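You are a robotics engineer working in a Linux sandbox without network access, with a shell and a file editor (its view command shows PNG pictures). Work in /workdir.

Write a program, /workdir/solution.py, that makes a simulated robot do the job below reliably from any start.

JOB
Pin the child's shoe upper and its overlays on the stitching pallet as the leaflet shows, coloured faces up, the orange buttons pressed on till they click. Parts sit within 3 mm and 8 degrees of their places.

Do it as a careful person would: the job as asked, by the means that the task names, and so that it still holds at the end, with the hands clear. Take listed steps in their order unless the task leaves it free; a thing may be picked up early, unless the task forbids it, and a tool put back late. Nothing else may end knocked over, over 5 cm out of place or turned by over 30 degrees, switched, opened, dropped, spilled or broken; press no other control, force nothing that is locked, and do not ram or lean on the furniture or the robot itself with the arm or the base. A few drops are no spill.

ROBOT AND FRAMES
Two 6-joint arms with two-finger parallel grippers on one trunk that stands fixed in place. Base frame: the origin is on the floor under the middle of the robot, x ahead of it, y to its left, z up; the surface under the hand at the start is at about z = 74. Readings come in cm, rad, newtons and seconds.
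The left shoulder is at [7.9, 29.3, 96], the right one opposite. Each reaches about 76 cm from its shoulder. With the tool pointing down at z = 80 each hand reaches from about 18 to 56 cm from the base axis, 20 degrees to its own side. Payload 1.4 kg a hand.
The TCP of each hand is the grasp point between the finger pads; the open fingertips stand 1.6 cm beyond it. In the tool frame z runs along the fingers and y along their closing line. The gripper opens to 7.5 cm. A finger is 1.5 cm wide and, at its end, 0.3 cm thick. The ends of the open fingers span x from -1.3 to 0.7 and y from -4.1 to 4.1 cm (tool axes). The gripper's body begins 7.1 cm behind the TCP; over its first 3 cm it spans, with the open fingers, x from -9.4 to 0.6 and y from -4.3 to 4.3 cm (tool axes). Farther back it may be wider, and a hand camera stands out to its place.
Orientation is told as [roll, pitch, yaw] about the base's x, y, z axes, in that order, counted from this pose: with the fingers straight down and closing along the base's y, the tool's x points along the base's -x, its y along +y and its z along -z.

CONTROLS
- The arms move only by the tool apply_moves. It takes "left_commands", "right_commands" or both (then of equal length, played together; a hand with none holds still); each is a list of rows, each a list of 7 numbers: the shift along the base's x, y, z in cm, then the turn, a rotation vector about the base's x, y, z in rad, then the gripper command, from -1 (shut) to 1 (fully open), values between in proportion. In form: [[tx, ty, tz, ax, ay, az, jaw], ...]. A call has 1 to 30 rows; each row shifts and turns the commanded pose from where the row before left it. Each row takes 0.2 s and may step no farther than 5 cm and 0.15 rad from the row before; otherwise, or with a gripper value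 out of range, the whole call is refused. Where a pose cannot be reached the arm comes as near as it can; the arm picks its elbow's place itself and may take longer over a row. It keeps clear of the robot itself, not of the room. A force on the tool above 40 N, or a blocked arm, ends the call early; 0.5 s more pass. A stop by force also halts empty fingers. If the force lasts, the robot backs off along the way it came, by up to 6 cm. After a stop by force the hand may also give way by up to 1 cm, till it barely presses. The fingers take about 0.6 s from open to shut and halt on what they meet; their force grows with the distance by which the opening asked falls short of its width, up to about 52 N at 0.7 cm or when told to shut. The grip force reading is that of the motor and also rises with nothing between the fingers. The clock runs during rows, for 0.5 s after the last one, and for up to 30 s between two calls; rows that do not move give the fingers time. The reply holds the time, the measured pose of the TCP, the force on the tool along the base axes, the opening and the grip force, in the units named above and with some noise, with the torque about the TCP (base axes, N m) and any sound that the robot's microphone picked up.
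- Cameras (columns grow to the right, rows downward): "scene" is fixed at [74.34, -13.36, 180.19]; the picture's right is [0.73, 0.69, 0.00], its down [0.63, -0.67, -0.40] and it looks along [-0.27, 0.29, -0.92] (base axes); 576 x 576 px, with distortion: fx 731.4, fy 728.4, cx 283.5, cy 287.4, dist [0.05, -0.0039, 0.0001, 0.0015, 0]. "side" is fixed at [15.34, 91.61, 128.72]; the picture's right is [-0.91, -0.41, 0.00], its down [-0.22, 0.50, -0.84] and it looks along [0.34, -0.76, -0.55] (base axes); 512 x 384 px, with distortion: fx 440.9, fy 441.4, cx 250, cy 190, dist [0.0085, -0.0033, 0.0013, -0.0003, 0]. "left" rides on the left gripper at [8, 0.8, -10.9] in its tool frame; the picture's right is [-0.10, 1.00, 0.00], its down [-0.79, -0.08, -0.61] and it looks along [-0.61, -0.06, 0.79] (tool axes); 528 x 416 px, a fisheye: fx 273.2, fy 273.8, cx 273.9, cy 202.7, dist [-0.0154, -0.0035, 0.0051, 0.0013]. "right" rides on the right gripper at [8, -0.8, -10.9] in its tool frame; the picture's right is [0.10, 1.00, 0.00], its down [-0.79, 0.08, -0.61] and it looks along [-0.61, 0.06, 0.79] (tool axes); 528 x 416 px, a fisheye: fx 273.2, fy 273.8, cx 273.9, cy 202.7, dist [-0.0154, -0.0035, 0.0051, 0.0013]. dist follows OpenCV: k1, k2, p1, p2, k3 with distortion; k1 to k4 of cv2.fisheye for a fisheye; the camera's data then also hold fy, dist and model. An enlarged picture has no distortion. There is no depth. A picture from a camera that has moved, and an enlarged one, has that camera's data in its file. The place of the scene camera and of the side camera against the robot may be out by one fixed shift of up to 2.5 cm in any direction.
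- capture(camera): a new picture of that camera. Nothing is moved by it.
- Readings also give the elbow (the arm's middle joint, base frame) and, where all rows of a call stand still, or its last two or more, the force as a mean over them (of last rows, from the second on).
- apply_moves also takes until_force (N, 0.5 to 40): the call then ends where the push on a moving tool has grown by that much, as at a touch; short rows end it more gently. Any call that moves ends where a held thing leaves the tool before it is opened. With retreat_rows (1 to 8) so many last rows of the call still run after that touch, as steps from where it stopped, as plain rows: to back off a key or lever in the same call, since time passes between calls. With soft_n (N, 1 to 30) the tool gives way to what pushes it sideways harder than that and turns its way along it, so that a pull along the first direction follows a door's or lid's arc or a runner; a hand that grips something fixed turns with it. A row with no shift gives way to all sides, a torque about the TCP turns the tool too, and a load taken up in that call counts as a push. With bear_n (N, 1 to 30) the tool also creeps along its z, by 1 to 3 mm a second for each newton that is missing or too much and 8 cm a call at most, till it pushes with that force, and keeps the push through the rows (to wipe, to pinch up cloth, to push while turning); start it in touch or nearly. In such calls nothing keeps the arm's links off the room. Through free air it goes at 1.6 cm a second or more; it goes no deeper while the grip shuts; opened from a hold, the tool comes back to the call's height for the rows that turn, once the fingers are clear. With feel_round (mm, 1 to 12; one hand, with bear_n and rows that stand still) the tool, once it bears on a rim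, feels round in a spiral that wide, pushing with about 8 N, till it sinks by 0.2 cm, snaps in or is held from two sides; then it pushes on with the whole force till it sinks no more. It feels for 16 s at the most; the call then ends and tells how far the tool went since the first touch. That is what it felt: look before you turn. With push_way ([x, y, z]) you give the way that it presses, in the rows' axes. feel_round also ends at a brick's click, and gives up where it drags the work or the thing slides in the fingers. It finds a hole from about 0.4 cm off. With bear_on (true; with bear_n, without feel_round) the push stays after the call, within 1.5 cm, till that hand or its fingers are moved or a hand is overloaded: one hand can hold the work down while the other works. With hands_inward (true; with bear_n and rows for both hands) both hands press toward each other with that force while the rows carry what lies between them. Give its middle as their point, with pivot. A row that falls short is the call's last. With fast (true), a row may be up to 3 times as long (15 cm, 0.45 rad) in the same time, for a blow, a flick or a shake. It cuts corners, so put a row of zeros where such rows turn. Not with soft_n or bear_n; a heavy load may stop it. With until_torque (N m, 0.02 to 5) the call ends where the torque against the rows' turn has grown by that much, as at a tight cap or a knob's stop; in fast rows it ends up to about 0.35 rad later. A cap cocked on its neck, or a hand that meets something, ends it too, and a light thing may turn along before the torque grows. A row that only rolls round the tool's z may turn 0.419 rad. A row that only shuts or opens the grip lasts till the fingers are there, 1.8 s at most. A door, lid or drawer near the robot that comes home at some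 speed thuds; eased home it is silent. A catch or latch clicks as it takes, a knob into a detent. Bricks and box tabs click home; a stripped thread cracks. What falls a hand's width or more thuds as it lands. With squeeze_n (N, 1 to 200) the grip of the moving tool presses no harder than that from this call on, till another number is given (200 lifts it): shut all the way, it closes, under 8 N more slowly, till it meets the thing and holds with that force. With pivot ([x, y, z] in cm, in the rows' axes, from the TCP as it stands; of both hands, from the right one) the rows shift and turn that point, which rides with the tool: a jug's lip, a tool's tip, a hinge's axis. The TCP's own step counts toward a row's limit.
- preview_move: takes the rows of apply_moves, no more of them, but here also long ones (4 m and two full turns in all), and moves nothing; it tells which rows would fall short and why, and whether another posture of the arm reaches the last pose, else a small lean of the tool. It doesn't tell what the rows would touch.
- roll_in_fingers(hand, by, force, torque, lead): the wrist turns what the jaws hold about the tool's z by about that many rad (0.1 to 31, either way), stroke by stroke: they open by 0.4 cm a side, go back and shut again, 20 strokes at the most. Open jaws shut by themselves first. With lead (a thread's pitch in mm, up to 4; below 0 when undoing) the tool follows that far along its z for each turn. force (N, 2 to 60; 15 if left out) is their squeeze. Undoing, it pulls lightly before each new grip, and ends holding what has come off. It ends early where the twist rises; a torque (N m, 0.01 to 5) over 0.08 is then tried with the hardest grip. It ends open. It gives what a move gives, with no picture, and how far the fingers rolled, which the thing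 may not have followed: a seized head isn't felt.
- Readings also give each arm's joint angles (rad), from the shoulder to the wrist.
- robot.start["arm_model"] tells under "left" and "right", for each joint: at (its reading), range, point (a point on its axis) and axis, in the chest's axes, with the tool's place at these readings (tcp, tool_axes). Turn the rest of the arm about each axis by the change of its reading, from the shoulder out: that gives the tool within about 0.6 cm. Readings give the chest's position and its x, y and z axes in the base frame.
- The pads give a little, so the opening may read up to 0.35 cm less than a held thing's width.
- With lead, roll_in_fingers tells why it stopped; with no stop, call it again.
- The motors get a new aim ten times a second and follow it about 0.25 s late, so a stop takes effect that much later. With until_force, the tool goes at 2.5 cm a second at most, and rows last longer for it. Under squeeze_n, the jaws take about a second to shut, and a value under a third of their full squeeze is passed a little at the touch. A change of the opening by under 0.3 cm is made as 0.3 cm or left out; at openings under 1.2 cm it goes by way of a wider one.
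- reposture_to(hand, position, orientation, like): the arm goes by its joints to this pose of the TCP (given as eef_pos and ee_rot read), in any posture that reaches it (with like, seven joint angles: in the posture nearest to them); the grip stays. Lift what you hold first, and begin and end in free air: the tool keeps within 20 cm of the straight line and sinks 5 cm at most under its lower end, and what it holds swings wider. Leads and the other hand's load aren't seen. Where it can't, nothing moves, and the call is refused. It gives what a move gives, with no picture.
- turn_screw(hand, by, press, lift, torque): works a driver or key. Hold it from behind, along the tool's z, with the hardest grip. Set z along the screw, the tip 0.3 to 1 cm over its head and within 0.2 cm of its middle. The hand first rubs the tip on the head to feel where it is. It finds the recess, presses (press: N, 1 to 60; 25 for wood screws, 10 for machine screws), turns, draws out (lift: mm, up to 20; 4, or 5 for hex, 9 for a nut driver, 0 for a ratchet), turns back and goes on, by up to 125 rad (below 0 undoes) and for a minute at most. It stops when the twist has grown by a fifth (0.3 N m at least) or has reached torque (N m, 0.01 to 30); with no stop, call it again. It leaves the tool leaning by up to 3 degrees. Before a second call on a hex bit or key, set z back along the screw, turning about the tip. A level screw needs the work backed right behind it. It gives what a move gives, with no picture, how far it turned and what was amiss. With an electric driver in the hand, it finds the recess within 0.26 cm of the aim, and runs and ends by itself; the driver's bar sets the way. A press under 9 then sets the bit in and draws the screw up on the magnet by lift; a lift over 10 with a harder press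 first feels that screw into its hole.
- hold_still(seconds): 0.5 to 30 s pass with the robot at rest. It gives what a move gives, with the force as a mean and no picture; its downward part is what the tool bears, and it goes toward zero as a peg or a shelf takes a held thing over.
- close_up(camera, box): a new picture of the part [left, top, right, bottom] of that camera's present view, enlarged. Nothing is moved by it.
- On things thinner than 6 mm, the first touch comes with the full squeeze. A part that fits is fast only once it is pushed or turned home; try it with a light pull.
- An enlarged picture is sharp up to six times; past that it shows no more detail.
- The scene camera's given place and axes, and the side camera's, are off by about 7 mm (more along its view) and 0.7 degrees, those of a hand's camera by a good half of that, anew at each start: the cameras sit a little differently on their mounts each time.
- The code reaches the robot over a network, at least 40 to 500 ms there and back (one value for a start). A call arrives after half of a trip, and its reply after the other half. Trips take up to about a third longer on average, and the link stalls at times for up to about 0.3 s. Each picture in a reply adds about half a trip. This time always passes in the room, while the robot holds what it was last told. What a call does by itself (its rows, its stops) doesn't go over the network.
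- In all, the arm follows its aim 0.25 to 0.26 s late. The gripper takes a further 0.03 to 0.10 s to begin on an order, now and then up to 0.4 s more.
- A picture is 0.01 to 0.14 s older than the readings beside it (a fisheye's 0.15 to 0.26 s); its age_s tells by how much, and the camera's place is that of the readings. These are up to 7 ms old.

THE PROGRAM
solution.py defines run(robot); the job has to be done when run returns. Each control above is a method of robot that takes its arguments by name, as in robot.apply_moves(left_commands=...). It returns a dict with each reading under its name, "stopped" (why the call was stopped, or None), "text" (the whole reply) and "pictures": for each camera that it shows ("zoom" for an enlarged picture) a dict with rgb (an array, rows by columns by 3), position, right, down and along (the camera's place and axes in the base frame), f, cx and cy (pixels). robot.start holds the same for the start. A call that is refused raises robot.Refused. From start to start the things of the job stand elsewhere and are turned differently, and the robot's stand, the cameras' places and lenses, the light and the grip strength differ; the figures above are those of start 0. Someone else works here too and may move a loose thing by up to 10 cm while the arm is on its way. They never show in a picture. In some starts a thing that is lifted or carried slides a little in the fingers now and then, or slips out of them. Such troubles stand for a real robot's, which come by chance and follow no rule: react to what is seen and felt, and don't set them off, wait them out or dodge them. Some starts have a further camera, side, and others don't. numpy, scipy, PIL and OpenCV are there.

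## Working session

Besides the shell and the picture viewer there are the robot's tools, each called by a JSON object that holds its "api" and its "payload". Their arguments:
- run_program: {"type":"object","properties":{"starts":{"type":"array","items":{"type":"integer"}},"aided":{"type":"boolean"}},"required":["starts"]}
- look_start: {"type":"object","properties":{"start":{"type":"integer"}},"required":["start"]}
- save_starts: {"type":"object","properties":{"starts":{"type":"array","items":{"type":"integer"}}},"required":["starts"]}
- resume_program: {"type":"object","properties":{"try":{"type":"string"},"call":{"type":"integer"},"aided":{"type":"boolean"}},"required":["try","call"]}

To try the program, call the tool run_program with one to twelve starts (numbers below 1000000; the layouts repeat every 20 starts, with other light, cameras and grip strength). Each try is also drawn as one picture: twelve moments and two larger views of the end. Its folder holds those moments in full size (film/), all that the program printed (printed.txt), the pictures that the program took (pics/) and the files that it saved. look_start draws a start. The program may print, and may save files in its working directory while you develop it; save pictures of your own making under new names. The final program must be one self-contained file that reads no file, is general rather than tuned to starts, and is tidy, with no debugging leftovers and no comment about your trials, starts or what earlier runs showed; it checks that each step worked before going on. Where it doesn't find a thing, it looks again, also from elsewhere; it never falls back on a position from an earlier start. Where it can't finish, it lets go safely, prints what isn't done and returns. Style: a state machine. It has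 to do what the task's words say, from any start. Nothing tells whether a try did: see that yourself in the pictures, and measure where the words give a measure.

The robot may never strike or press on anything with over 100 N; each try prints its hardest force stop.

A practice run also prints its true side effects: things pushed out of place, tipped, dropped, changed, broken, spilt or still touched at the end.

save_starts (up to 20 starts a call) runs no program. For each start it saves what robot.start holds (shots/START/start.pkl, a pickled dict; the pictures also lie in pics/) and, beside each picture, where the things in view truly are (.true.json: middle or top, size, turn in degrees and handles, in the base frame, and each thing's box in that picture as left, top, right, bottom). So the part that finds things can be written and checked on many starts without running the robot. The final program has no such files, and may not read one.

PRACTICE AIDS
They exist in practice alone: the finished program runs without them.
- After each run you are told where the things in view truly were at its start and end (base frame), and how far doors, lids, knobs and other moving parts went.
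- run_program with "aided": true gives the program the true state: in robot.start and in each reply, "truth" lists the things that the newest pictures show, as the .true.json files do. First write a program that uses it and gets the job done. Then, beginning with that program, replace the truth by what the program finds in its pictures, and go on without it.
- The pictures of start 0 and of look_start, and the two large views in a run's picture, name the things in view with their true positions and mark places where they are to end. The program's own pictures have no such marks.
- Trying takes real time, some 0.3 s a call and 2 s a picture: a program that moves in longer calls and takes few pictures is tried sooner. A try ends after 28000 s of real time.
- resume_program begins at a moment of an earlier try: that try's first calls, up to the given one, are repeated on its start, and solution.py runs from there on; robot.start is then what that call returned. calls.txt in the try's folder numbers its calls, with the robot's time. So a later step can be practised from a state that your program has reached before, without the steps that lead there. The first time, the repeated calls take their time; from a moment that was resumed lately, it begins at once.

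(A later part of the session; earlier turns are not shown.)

```bash
cd /workdir && wc -l src/*.py && cat src/kin.py src/vision.py
```

```text
   66 src/dev.py
   37 src/exp_base.py
  204 src/hand.py
  495 src/job.py
  145 src/kin.py
   95 src/plan.py
   90 src/shapes.py
   33 src/shapes_old.py
  480 src/vision.py
  336 src/vision_old.py
 1981 total
import collections
import copy
import itertools
import math

import cv2
import numpy as np
from scipy.ndimage import gaussian_filter1d
from scipy.spatial.transform import Rotation

UP = np.array([0.0, 0.0, 1.0])
TOOL_DOWN = np.diag([-1.0, 1.0, -1.0])


# ---------------------------------------------------------------- rigid poses

def unit(v):
    return v / np.linalg.norm(v, axis=-1, keepdims=True)


def turn(vector):
    return cv2.Rodrigues(np.asarray(vector, float))[0]


def turn_vector(R):
    return Rotation.from_matrix(R).as_rotvec()


def pose(R=None, p=(0.0, 0.0, 0.0)):
    T = np.eye(4)
    if R is not None:
        T[:3, :3] = R
    T[:3, 3] = p
    return T


def flat_pose(x, y, z, yaw):
    return pose(turn([0, 0, yaw]), (x, y, z))


def inverse(T):
    return pose(T[:3, :3].T, -T[:3, :3].T @ T[:3, 3])


def carry(T, points):
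    return np.asarray(points, float) @ T[:3, :3].T + T[:3, 3]


def carry_all(poses, points):
    return points @ np.swapaxes(poses[:, :3, :3], 1, 2) + poses[:, None, :3, 3]


def shifted(T, shift):
    return pose(p=shift) @ T


def raised(T, height):
    return shifted(T, (0.0, 0.0, height))


def turned_about(T, point, vector):
    R = turn(vector)
    return pose(R, point - R @ point) @ T


def apart(a, b):
    return np.linalg.norm((a - b)[:2, 3])


def yaw_of(T):
    return math.atan2(T[1, 0] - T[0, 1], T[0, 0] + T[1, 1])


def tilt_of(T):
    return math.acos(np.clip(T[2, 2], -1, 1))


def levelled(T):
    return flat_pose(*T[:3, 3], yaw_of(T))


def tool_turn(yaw, lean):
    """Tool axes with a level closing line, the fingers leaning towards the heading `yaw`."""
    return turn([0, 0, yaw]) @ turn([0, -lean, 0]) @ TOOL_DOWN


# ---------------------------------------------------------------- arm geometry

class Chain:
    """Closed-form inverse kinematics of one arm, built from the robot's own arm model."""

    def __init__(self, model, chest):
        joints = [0, 1, 3, 4, 5, 6]
        point = np.array(model["point"])[joints] + chest
        axis = np.array(model["axis"])[joints]
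        self.limits = np.array(model["range"])[joints]
        home = pose(np.array(model["tool_axes"]).T, np.array(model["tcp"]) + chest)
        wrist = point[5] + axis[5] * ((point[4] - point[5]) @ axis[5])
        self.base = np.array([point[0][0], point[0][1], point[1][2]])
        self.offset = np.linalg.norm((point[1] - point[0])[:2])
        self.upper = np.linalg.norm(point[2] - point[1])
        self.lower = np.linalg.norm(point[3] - point[2])
        self.drop = np.linalg.norm(wrist - point[3])
        self.wrist = carry(inverse(home), wrist)
        out = unit((wrist - self.base) * [1, 1, 0])
        side = np.cross(UP, out)
        self.signs = np.sign([axis[0] @ UP, axis[1] @ side, axis[2] @ side, axis[3] @ side,
                              axis[4] @ out, axis[5] @ home[:3, 2]])
        self.zero = np.array(model["at"])[joints] - self.signs * self._shape(home)[0]

    def _shape(self, T):
        x, y, z = np.moveaxis(T[..., :3, :3] @ self.wrist + T[..., :3, 3] - self.base, -1, 0)
        heading = np.arctan2(y, x)
        cos, sin = np.cos(heading)[..., None], np.sin(heading)[..., None]
        out, side, up = cos * T[..., 0, :3] + sin * T[..., 1, :3], cos * T[..., 1, :3] - sin * T[..., 0, :3], T[..., 2, :3]
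        pitch = np.arctan2(-out[..., 2], -up[..., 2])
        hinge = np.cos(pitch)[..., None] * out - np.sin(pitch)[..., None] * up
        r = np.hypot(x, y) - self.offset + self.drop * np.sin(pitch)
        h = z + self.drop * np.cos(pitch)
        span = np.hypot(r, h)
        bend = np.arccos(np.clip((span ** 2 - self.upper ** 2 - self.lower ** 2) / (2 * self.upper * self.lower), -1, 1))
        upper = -np.arctan2(h, r) - np.arctan2(self.lower * np.sin(bend), self.upper + self.lower * np.cos(bend))
        angles = [heading, upper, bend, pitch - upper - bend, np.arcsin(np.clip(side[..., 2], -1, 1)),
                  np.arctan2(hinge[..., 1], -hinge[..., 0])]
        return np.stack(angles, -1), self.upper + self.lower - span

    def solve(self, T):
        """Joint angles for a tool pose, and how many cm the arm could still stretch."""
        angles, spare = self._shape(T)
        return self.zero + self.signs * angles, spare

    def tool(self, q):
        """The tool pose at these joint angles."""
        heading, upper, bend, flex, side, roll = self.signs * (q - self.zero)
        pitch = upper + bend + flex
        r = self.offset + self.upper * math.cos(upper) + self.lower * math.cos(upper + bend) - self.drop * math.sin(pitch)
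        h = -self.upper * math.sin(upper) - self.lower * math.sin(upper + bend) - self.drop * math.cos(pitch)
        swing = turn([0, 0, heading])
        R = swing @ turn([0, pitch, 0]) @ turn([side, 0, 0]) @ TOOL_DOWN @ turn([0, 0, roll])
        return pose(R, self.base + swing @ [r, 0, h] - R @ self.wrist)

    def margin(self, T):
        """Room left to the nearest limit, in cm of stretch or tenths of a radian."""
        q, spare = self.solve(T)
        return np.minimum(spare, 10 * np.min(np.minimum(q - self.limits[:, 0], self.limits[:, 1] - q), axis=-1))


# ---------------------------------------------------------------- pictures

def logs(rgb):
    v = np.log(rgb + 6.0)
    return v[..., 1], v[..., 0] - v[..., 1], v[..., 2] - v[..., 1]


def green(rgb):
    _, r, b = logs(rgb)
    return -r - 0.5 * b


def red(rgb):
    _, r, b = logs(rgb)
    return r + 0.8 * b


def blue(rgb):
    _, r, b = logs(rgb)
    return b - r


def orange(rgb):
    _, r, b = logs(rgb)
    return 0.7 * r - b


def white(rgb):
    g, _, b = logs(rgb)
    return 0.6 * g + 1.2 * b


def dark(rgb):
    g, _, b = logs(rgb)
    return b - 0.4 * g


def slate(rgb):
    g, _, b = logs(rgb)
    return b - 0.22 * g


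class View:
    """One picture with its lens model and the camera's stated place."""

    def __init__(self, picture):
        self.rgb = picture["rgb"].astype(np.float32)
        self.size = np.array(self.rgb.shape[1::-1])
        axes = np.array([picture["right"], picture["down"], picture["along"]]).T
        self.place = pose(Rotation.from_matrix(axes).as_matrix(), picture["position"])
        self.focal = np.array([picture["f"], picture.get("fy", picture["f"])])
        self.centre = np.array([picture["cx"], picture["cy"]]) - 0.5
        self.fisheye = picture.get("model") == "fisheye"
        self.dist = np.array(picture.get("dist", np.zeros(5)), float)
        self.hidden = np.zeros(self.rgb.shape[:2], np.uint8)
        self.hidden[cv2.blur(self.rgb.max(axis=2), (3, 3)) < 3] = 1

    def project(self, points):
        """Pixels of points given in the camera's frame."""
        k = self.dist
        if self.fisheye:
            r = np.hypot(points[..., 0], points[..., 1]) + 1e-9
            t = np.arctan2(r, points[..., 2])
            s = np.minimum(t, 1.3) ** 2
            xy = points[..., :2] * (t * (1 + s * (k[0] + s * (k[1] + s * (k[2] + s * k[3])))) / r)[..., None]
        else:
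            x, y = np.moveaxis(points[..., :2] / np.maximum(points[..., 2:], 0.1), -1, 0)
            s = np.minimum(x * x + y * y, 1.0)
            gain = 1 + s * (k[0] + s * (k[1] + s * k[4]))
            xy = np.stack([x * gain + 2 * k[2] * x * y + k[3] * (s + 2 * x * x),
                           y * gain + 2 * k[3] * x * y + k[2] * (s + 2 * y * y)], -1)
        return xy * self.focal + self.centre

    def rays(self, pixels):
        """Unit directions, in the camera's frame, of pixels."""
        pixels = np.asarray(pixels, float)
        flat = (pixels - self.centre) / self.focal
        for _ in range(6):
            if self.fisheye:
                t = np.linalg.norm(flat, axis=-1, keepdims=True) + 1e-9
                rays = np.concatenate([flat * np.sin(t) / t, np.cos(t)], -1)
            else:
                rays = unit(np.concatenate([flat, np.ones_like(flat[..., :1])], -1))
            flat = flat + (pixels - self.project(rays)) / self.focal
        return rays

    def colours(self, pixels):
        return cv2.remap(self.rgb, pixels.astype(np.float32), None, cv2.INTER_LINEAR, borderMode=cv2.BORDER_REPLICATE)

    def shows(self, pixels, border=3):
        inside = np.all((pixels >= border) & (pixels <= self.size - 1 - border), axis=-1)
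        at = np.clip(np.rint(pixels), 0, self.size - 1).astype(int)
        return inside & (self.hidden[at[..., 1], at[..., 0]] == 0)

    def hide(self, outline, grow):
        """Marks what lies behind a closed outline, given in the camera's frame, as not to be searched."""
        pixels = np.rint(np.clip(self.project(outline), -4000, 4000)).astype(np.int32)
        cv2.fillPoly(self.hidden, [pixels], 1)
        cv2.polylines(self.hidden, [pixels], True, 1, 2 + int(2 * grow * self.scale(outline.mean(axis=0))))

    def hide_solid(self, corners, grow):
        """The same for a small convex body."""
        hull = cv2.convexHull(self.project(corners).astype(np.float32), returnPoints=False)
        self.hide(corners[hull[:, 0]], grow)

    def copy(self):
        twin = copy.copy(self)
        twin.hidden = self.hidden.copy()
        return twin

    def scale(self, point):
        """Pixels per cm at a point given in the camera's frame."""
        return self.focal[0] / np.linalg.norm(point)


# ---------------------------------------------------------------- marks that a model is matched by

def ring(centre, radius, count=16):
    angles = np.arange(count) * 2 * math.pi / count
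    return np.asarray(centre, float) + radius * np.c_[np.cos(angles), np.sin(angles)]


def at_height(points, z):
    return np.c_[points, np.full(len(points), z)]


def spread(corners, step, closed=True):
    """Evenly spaced points along a polyline, with the normals on its right-hand side."""
    corners = np.asarray(corners, float)
    path = np.vstack([corners, corners[:1]]) if closed else corners
    sides = np.diff(path, axis=0)
    ends = np.r_[0, np.cumsum(np.linalg.norm(sides, axis=1))]
    count = max(int(round(ends[-1] / step)), 2)
    along = (np.arange(count) + 0.5) * ends[-1] / count
    side = unit(sides[np.searchsorted(ends, along) - 1])
    points = np.stack([np.interp(along, ends, column) for column in path.T], -1)
    return points, np.c_[side[:, 1], -side[:, 0]]


def peak_offset(values, index):
    """Sub-sample place of each row's peak at `index`."""
    rows = np.arange(len(values))
    index = np.clip(index, 1, values.shape[1] - 2)
    a, b, c = values[rows, index - 1], values[rows, index], values[rows, index + 1]
    return index + np.clip(0.5 * (a - c) / np.minimum(a - 2 * b + c, -1e-6), -1, 1)


class Edge:
    """An anticlockwise outline where the colour `tone` ends; `thick` is the depth of its side wall."""

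    fine = False

    def __init__(self, corners, z, thick, tone, step, contrast=0.12, sigma=0.5, closed=True):
        points, normals = spread(corners, step, closed)
        self.points, self.normals = at_height(points, z), at_height(normals, 0)
        self.thick, self.tone, self.contrast, self.sigma = thick, tone, contrast, sigma

    def silhouette(self, eye):
        """Samples of the outline seen from `eye`: points, directions along and across it, and the top's edge."""
        facing = np.sum((eye - self.points) * self.normals, axis=1) > 0
        return self.points - np.outer(facing, UP) * self.thick, np.cross(UP, self.normals), self.normals, self.points

    def profiles(self, view, T, reach):
        """The visible samples, and the steps across them at which colours are compared."""
        points, along, across, top = self.silhouette(inverse(T)[:3, 3])
        pixels = view.project(carry(T, points))
        along, across, top = (view.project(carry(T, p)) - pixels for p in (points + 0.01 * along, points + 0.01 * across, top))
        normals = unit(along[:, ::-1] * [1, -1] + 1e-12)
        normals *= np.sign(np.sum(normals * across, axis=1, keepdims=True))
        seen = view.shows(pixels) & view.shows(pixels + 2 * normals) & view.shows(pixels - 2 * normals)
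        steps = np.arange(-2 * int(reach + 4), 2 * int(reach + 4) + 1) / 2.0
        return points[seen], pixels[seen], normals[seen], -np.sum(top * normals, axis=1)[seen], steps

    @staticmethod
    def across(view, pixels, normals, steps):
        line = pixels[:, None] + normals[:, None] * steps[None, :, None]
        side = normals[:, None, ::-1] * [1, -1]
        return sum(view.colours(line + k * side) for k in (-1, 0, 1)) / 3, view.shows(line, 1)

    def match(self, view, T, reach):
        points, pixels, normals, wall, steps = self.profiles(view, T, reach)
        if not len(points):
            return None
        rgb, seen = self.across(view, pixels, normals, steps)
        width = 2.0 if reach < 8 else 3.5
        fall = -gaussian_filter1d(self.tone(rgb), width, axis=1, order=1) * width * 2.5
        score = np.tanh(fall / (3 * self.contrast))
        if self.thick:
            shade = -gaussian_filter1d(logs(rgb)[0], width, axis=1, order=1) * width * 2.5
            inner = np.clip(np.arange(len(steps)) - np.rint(2 * wall)[:, None].astype(int), 0, len(steps) - 1)
            score += 0.4 * np.tanh(np.take_along_axis(shade, inner, 1) / 0.3) * (wall[:, None] > 3) * (score > 0.2)
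        score = np.where(seen & (np.abs(steps) <= reach), score * (1 - 0.35 * (steps / reach) ** 2), -1)
        best = np.argmax(score, axis=1)
        slope = np.linalg.norm(gaussian_filter1d(rgb, 1.6, axis=1, order=1), axis=2)
        near = np.abs(np.arange(len(steps)) - best[:, None]) <= 3
        place = peak_offset(slope, np.argmax(slope * near, axis=1))
        found = fall[np.arange(len(best)), best] > self.contrast
        return Matches(view, points, pixels + normals * (steps[0] + place / 2)[:, None], normals, found, self.sigma)


class LooseEdge(Edge):
    """The outline of something with a little play, of use only in pictures too coarse to show the play."""

    def match(self, view, T, reach):
        return super().match(view, T, reach) if view.fisheye else None


class Drum(Edge):
    """The outline of a cylinder whose top edge is rounded off."""

    def __init__(self, radius, height, rounding, tone, contrast):
        super().__init__(ring((0, 0), radius, 64), 0.0, 0.0, tone, 2 * math.pi * radius / 64, contrast)
        self.radius, self.height, self.rounding = radius, height, rounding

    def silhouette(self, eye):
        out = self.normals
        sight = eye - self.radius * out + self.rounding * UP
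        facing = np.sum(sight * out, axis=1)
        bulge = unit(out * abs(sight[0, 2]) + np.outer(np.maximum(-facing, 0), UP))
        top = (self.radius - self.rounding) * out + self.rounding * (bulge - UP)
        ends = np.where(((facing > 0) == (sight[0, 2] > 0))[:, None], self.radius * out - self.height * UP, top)
        half = math.acos(min(1.0, self.radius / np.linalg.norm(eye[:2])))
        sides = np.repeat([turn([0, 0, math.atan2(eye[1], eye[0]) + a])[:, 0] for a in (-half, half)], 10, 0)
        walls = self.radius * sides - np.outer(np.tile(np.linspace(self.rounding, self.height, 12)[1:-1], 2), UP)
        points = np.vstack([ends, walls])
        return points, np.vstack([np.cross(UP, out), np.tile(UP, (20, 1))]), np.vstack([out, sides]), points


class Rim(Edge):
    """A hole's or an eyelet's rim, which may be lighter or darker than what surrounds it."""

    fine = True

    def __init__(self, centres, radius, z, sigma=0.5):
        circle = ring((0, 0), 1.0, 12)
        self.points = at_height(np.vstack([np.add(c, radius * circle) for c in centres]), z)
        self.normals = at_height(np.tile(circle, (len(centres), 1)), 0)
        self.thick, self.sigma, self.radius = 0.0, sigma, radius

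    def match(self, view, T, reach):
        points, pixels, normals, _, steps = self.profiles(view, T, reach)
        if not len(points) or view.scale(carry(T, points[0])) * self.radius < 7:
            return None
        rgb, _ = self.across(view, pixels, normals, steps)
        slope = np.linalg.norm(gaussian_filter1d(rgb, 1.6, axis=1, order=1), axis=2)
        best = np.argmax(np.sqrt(slope) * np.maximum(1 - 0.7 * (steps / reach) ** 2, 0), axis=1)
        found = slope[np.arange(len(best)), best] > 2.0
        return Matches(view, points, pixels + normals * (steps[0] + peak_offset(slope, best) / 2)[:, None], normals, found, self.sigma)


class Line(Edge):
    """A thin white printed line."""

    def __init__(self, corners, z, step, width):
        super().__init__(corners, z, 0.0, None, step, sigma=0.4)
        self.width = width

    def match(self, view, T, reach):
        points, pixels, normals, _, steps = self.profiles(view, T, reach + 3)
        if not len(points):
            return None
        rgb, seen = self.across(view, pixels, normals, steps)
        light = rgb[..., 0] + rgb[..., 2] + 12
        half = max(1.0, 0.5 * self.width * view.scale(carry(T, points.mean(axis=0))))
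        core = gaussian_filter1d(light, 1.4 * half, axis=1)
        gap = int(round(2 * half + 4))
        ridge = np.log(core / np.maximum(np.roll(core, gap, 1), np.roll(core, -gap, 1)))
        score = np.where(seen & (np.abs(steps) <= reach), np.tanh(ridge / 0.3) * (1 - 0.35 * (steps / reach) ** 2), -1)
        best = np.argmax(score, axis=1)
        near = np.abs(np.arange(len(steps)) - best[:, None]) <= 2
        place = peak_offset(core, np.argmax(core * near, axis=1))
        found = ridge[np.arange(len(best)), best] > 0.07
        return Matches(view, points, pixels + normals * (steps[0] + place / 2)[:, None], normals, found, self.sigma)


class Tips:
    """The bright flat tips of pins."""

    fine = True

    def __init__(self, points, radius, sigma=0.25):
        self.points, self.radius, self.sigma = np.asarray(points, float), radius, sigma

    def match(self, view, T, reach):
        rows = []
        for point in self.points:
            pixel = view.project(carry(T, point))
            if not view.shows(pixel + ring((0, 0), 3, 4)).all():
                continue
            axes = view.project(carry(T, point + self.radius * np.eye(3)[:2])) - pixel
            size = np.linalg.norm(axes, 2)
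            shape = axes.T @ axes + 1.2 * np.eye(2)
            half = int(2.2 * size + 3)
            grid = np.dstack(np.meshgrid(*[np.arange(-half, half + 0.1, 0.5)] * 2))
            r = np.sqrt(np.einsum("...i,ij,...j", grid, np.linalg.inv(shape), grid))
            disc, halo = np.clip(1.25 - r, 0, 0.5), np.clip(0.45 - np.abs(r - 1.6), 0, 1)
            span = half + int(reach) + 1
            patch = view.colours(pixel + np.dstack(np.meshgrid(*[np.arange(-span, span + 0.1, 0.5)] * 2)))
            light = patch.min(axis=2) + 6
            inner, outer = (cv2.matchTemplate(light, (k / k.sum()).astype(np.float32), cv2.TM_CCORR) for k in (disc, halo))
            gain = inner - outer
            i, j = np.unravel_index(np.argmax(gain), gain.shape)
            place = np.array([peak_offset(gain[i:i + 1], np.array([j]))[0], peak_offset(gain.T[j:j + 1], np.array([i]))[0]])
            found = inner[i, j] > 1.15 * outer[i, j] and 0 < min(i, j) and max(i, j) < len(gain) - 1
            rows += [(point, pixel + (place - (len(gain) - 1) / 2) / 2, normal, found) for normal in np.eye(2)]
        return Matches(view, *map(np.array, zip(*rows)), self.sigma) if rows else None


class Matches:
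    """Model points and where a picture shows them, along one direction each."""

    def __init__(self, view, points, pixels, normals, found, sigma):
        self.view, self.sigma, self.tried = view, sigma, len(points)
        self.points, self.pixels, self.normals = points[found], pixels[found], normals[found]

    def misses(self, T):
        return np.sum((self.view.project(carry(T, self.points)) - self.pixels) * self.normals, axis=1)


class Fit:
    """The pose, in a camera's frame, at which a model's marks agree best with that camera's pictures.

    `slack` tells how far the guess may be out, in cm along and radians about the model's own axes;
    marks are looked for up to `within` cm from where the guess puts them.
    """

    def __init__(self, views, marks, guess, slack, within, pivot=(0.0, 0.0, 0.0)):
        self.guess, self.slack, self.pivot = guess, np.asarray(slack, float), np.asarray(pivot, float)
        self.change = np.zeros(6)
        self.spread = np.diag(self.slack ** 2)
        self.refine(views, marks, within)

    @property
    def pose(self):
        return self.pose_at(self.change)

    def pose_at(self, change):
        R = turn(change[3:])
        return self.guess @ pose(R, change[:3] + self.pivot - R @ self.pivot)

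    def refine(self, views, marks, within):
        reaches = np.array([within * view.scale(carry(self.pose, self.pivot)) for view in views])
        while True:
            reaches = np.clip(reaches, 2.0, 60.0)
            T = self.pose
            found = [(mark, mark.match(view, T, reach), reach) for view, reach in zip(views, reaches)
                     for mark in marks if reach <= 5 or not mark.fine]
            self.matches = [(mark, m) for mark, m, _ in found if m is not None]
            self.settle([(m, reach) for _, m, reach in found if m is not None and len(m.points)])
            if reaches.max() <= 2.0:
                return
            reaches *= 0.55

    def settle(self, groups):
        if not groups:
            return
        reach, sigma = np.repeat([(reach, m.sigma) for m, reach in groups], [len(m.points) for m, _ in groups], 0).T

        def misses(change):
            T = self.pose_at(change)
            return np.concatenate([m.misses(T) for m, _ in groups])

        miss = misses(self.change)
        J = np.stack([misses(self.change + 1e-4 * e) - miss for e in np.eye(6)], 1) / 1e-4
        for part in (1.0, 0.7, 0.5, 0.35, 0.25, 0.25):
            weight = (1 + (miss / np.maximum(part * reach, 0.8)) ** 2) ** -2 / (sigma * reach / 2) ** 2
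            self.spread = np.linalg.inv(J.T @ (J * weight[:, None]) + np.diag(self.slack ** -2))
            self.change = self.change - self.spread @ (J.T @ (weight * miss) + self.change / self.slack ** 2)
            miss = misses(self.change)

    def agreeing(self, only=None):
        """How many of the visible samples agree with the pose, and how many were visible."""
        groups = [m for mark, m in self.matches if only is None or mark in only]
        return sum(int(np.sum(np.abs(m.misses(self.pose)) < 1.3)) for m in groups), sum(m.tried for m in groups)

    def share(self, only=None):
        good, tried = self.agreeing(only)
        return good / (tried + 4)

    def doubt(self, point):
        """Standard error, in cm, of a model point's place."""
        J = np.c_[np.eye(3), np.cross(np.eye(3), np.asarray(point) - self.pivot).T]
        return math.sqrt(np.trace(J @ self.spread @ J.T))


def search(view, camera, kind, middle, span, count):
    """The likeliest level poses of a kind of thing up to `span` cm from `middle`, the best first."""
    pitch = kind.pitch
    rim = int(kind.radius / pitch) + 2
    half = np.ceil(np.broadcast_to(span, 2) / pitch).astype(int)
    x, y = np.meshgrid(*[middle[k] + pitch * np.arange(-half[k] - rim, half[k] + rim + 1) for k in (0, 1)], indexing="ij")
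    local = carry(inverse(camera), np.dstack([x, y, np.full_like(x, middle[2])]))
    pixels = view.project(local)
    seen = cv2.erode(np.uint8(view.shows(pixels, 1) & (local[..., 2] > 1)), np.ones((3, 3)))
    slope = np.array(np.gradient(cv2.GaussianBlur(kind.tone(view.colours(pixels)), (0, 0), 1.2))) * 3.3
    slope = np.float32(slope * seen / np.hypot(np.hypot(*slope), 2 * kind.contrast))
    points, normals = spread(kind.outline, kind.length / 44)
    yaws = np.linspace(0, 2 * math.pi / kind.symmetry, 1 + int(2 * math.pi / kind.symmetry * kind.radius / (1.6 * pitch)), False)
    scores = np.zeros((len(yaws), *(2 * half + 1)), np.float32)
    for score, yaw in zip(scores, yaws):
        R = turn([0, 0, yaw])[:2, :2]
        for (i, j), normal in zip(np.rint(points @ R.T / pitch).astype(int) + rim, np.float32(normals @ R.T)):
            window = slope[:, i:i + score.shape[0], j:j + score.shape[1]]
            score -= normal[0] * window[0] + normal[1] * window[1]
    best, poses = scores.max(axis=0) / len(points), []
    while len(poses) < count and best.max() > 0.2:
        i, j = np.unravel_index(np.argmax(best), best.shape)
        poses.append(flat_pose(x[i + rim, j + rim], y[i + rim, j + rim], middle[2], yaws[np.argmax(scores[:, i, j])]))
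        cv2.circle(best, (int(j), int(i)), int(max(1.5, kind.radius / 3) / pitch), 0, -1)
    return poses


class BareTable:
    """A map of how much empty table top there is round each point, from a picture of the whole bench."""

    PITCH, CORNER, SHAPE = 0.25, np.array([18.0, -36.0]), (192, 360)

    def __init__(self, view, camera, height, known):
        """`known` are points (x, y) most of which lie on the bare top."""
        grid = self.CORNER + self.PITCH * np.dstack(np.indices(self.SHAPE))
        pixels = view.project(carry(inverse(camera), np.dstack([grid, np.full(self.SHAPE, height)])))
        g, r, b = logs(cv2.GaussianBlur(view.colours(pixels), (0, 0), 1.0))
        at = self.cells(known)
        g, r, b = (c - np.median(c[at]) for c in (g, r, b))
        plain = np.hypot(*np.gradient(g)) < 0.05
        like = (np.abs(r) < 0.06) & (np.abs(b + 0.5 * r) < 0.06) & (g > -0.8) & plain & view.shows(pixels)
        labels = cv2.connectedComponents(cv2.morphologyEx(np.uint8(like), cv2.MORPH_OPEN, np.ones((3, 3))), connectivity=4)[1]
        bare = np.isin(labels, np.flatnonzero(np.bincount(labels[at]) > 4)) & (labels > 0)
        self.map = cv2.distanceTransform(np.pad(np.uint8(bare), 1), cv2.DIST_L2, 5)[1:-1, 1:-1] * self.PITCH

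    def cells(self, points):
        index = np.clip(np.rint((points[..., :2] - self.CORNER) / self.PITCH), 0, np.array(self.SHAPE) - 1).astype(int)
        return index[..., 0], index[..., 1]

    def room(self, points):
        """The least distance from the points in each row to anything but bare table."""
        return self.map[self.cells(points)].min(axis=-1)

    def spots(self, kind, height, near, within):
        """Level poses, up to `within` cm from a point, at which a thing fits."""
        shape = np.vstack([at_height(spread(kind.outline, 0.6)[0], 0), kind.inside])
        centres = self.CORNER + self.PITCH * np.argwhere(self.map[::2, ::2] > 0) * 2
        centres = centres[np.linalg.norm(centres - near, axis=1) < within]
        spots = []
        for yaw in np.arange(0, 2 * math.pi, math.pi / 12):
            T = flat_pose(0, 0, height, yaw) @ pose(p=-shape.mean(axis=0))
            margin = self.room(centres[:, None] + carry(T, shape)[:, :2])
            while len(margin) and margin.max() > 0.2:
                k = np.argmax(margin)
                spots.append(shifted(T, (*centres[k], 0)))
                margin[np.linalg.norm(centres - centres[k], axis=1) < 3.5] = 0
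        return np.reshape(spots, (-1, 4, 4))


class Camera:
    """One of the robot's cameras, fixed at the pose `camera`."""

    def __init__(self, robot, name):
        self.robot, self.name = robot, name

    def view(self, reply):
        return View(next(iter(reply["pictures"].values())))

    def look(self):
        return self.view(self.robot.capture(camera=self.name))

    def zoom(self, wide, points):
        """An enlarged picture of points given in the camera's frame."""
        pixels = wide.project(points)
        half = min(max(44, 0.55 * np.ptp(pixels, axis=0).max() + 10), wide.size.min() / 2)
        middle = np.clip((pixels.min(axis=0) + pixels.max(axis=0)) / 2, half, wide.size - half)
        return self.view(self.robot.close_up(camera=self.name, box=[int(v) for v in (*(middle - half), *(middle + half))]))

    def sharpen(self, wide, fit, kind):
        """Refines a fit in an enlarged picture; returns both pictures."""
        views = [wide, self.zoom(wide, carry(fit.pose, np.vstack(kind.rims)))]
        fit.refine(views, kind.marks, max(0.15, 4 / wide.scale(fit.pose[:3, 3])))
        return views
```

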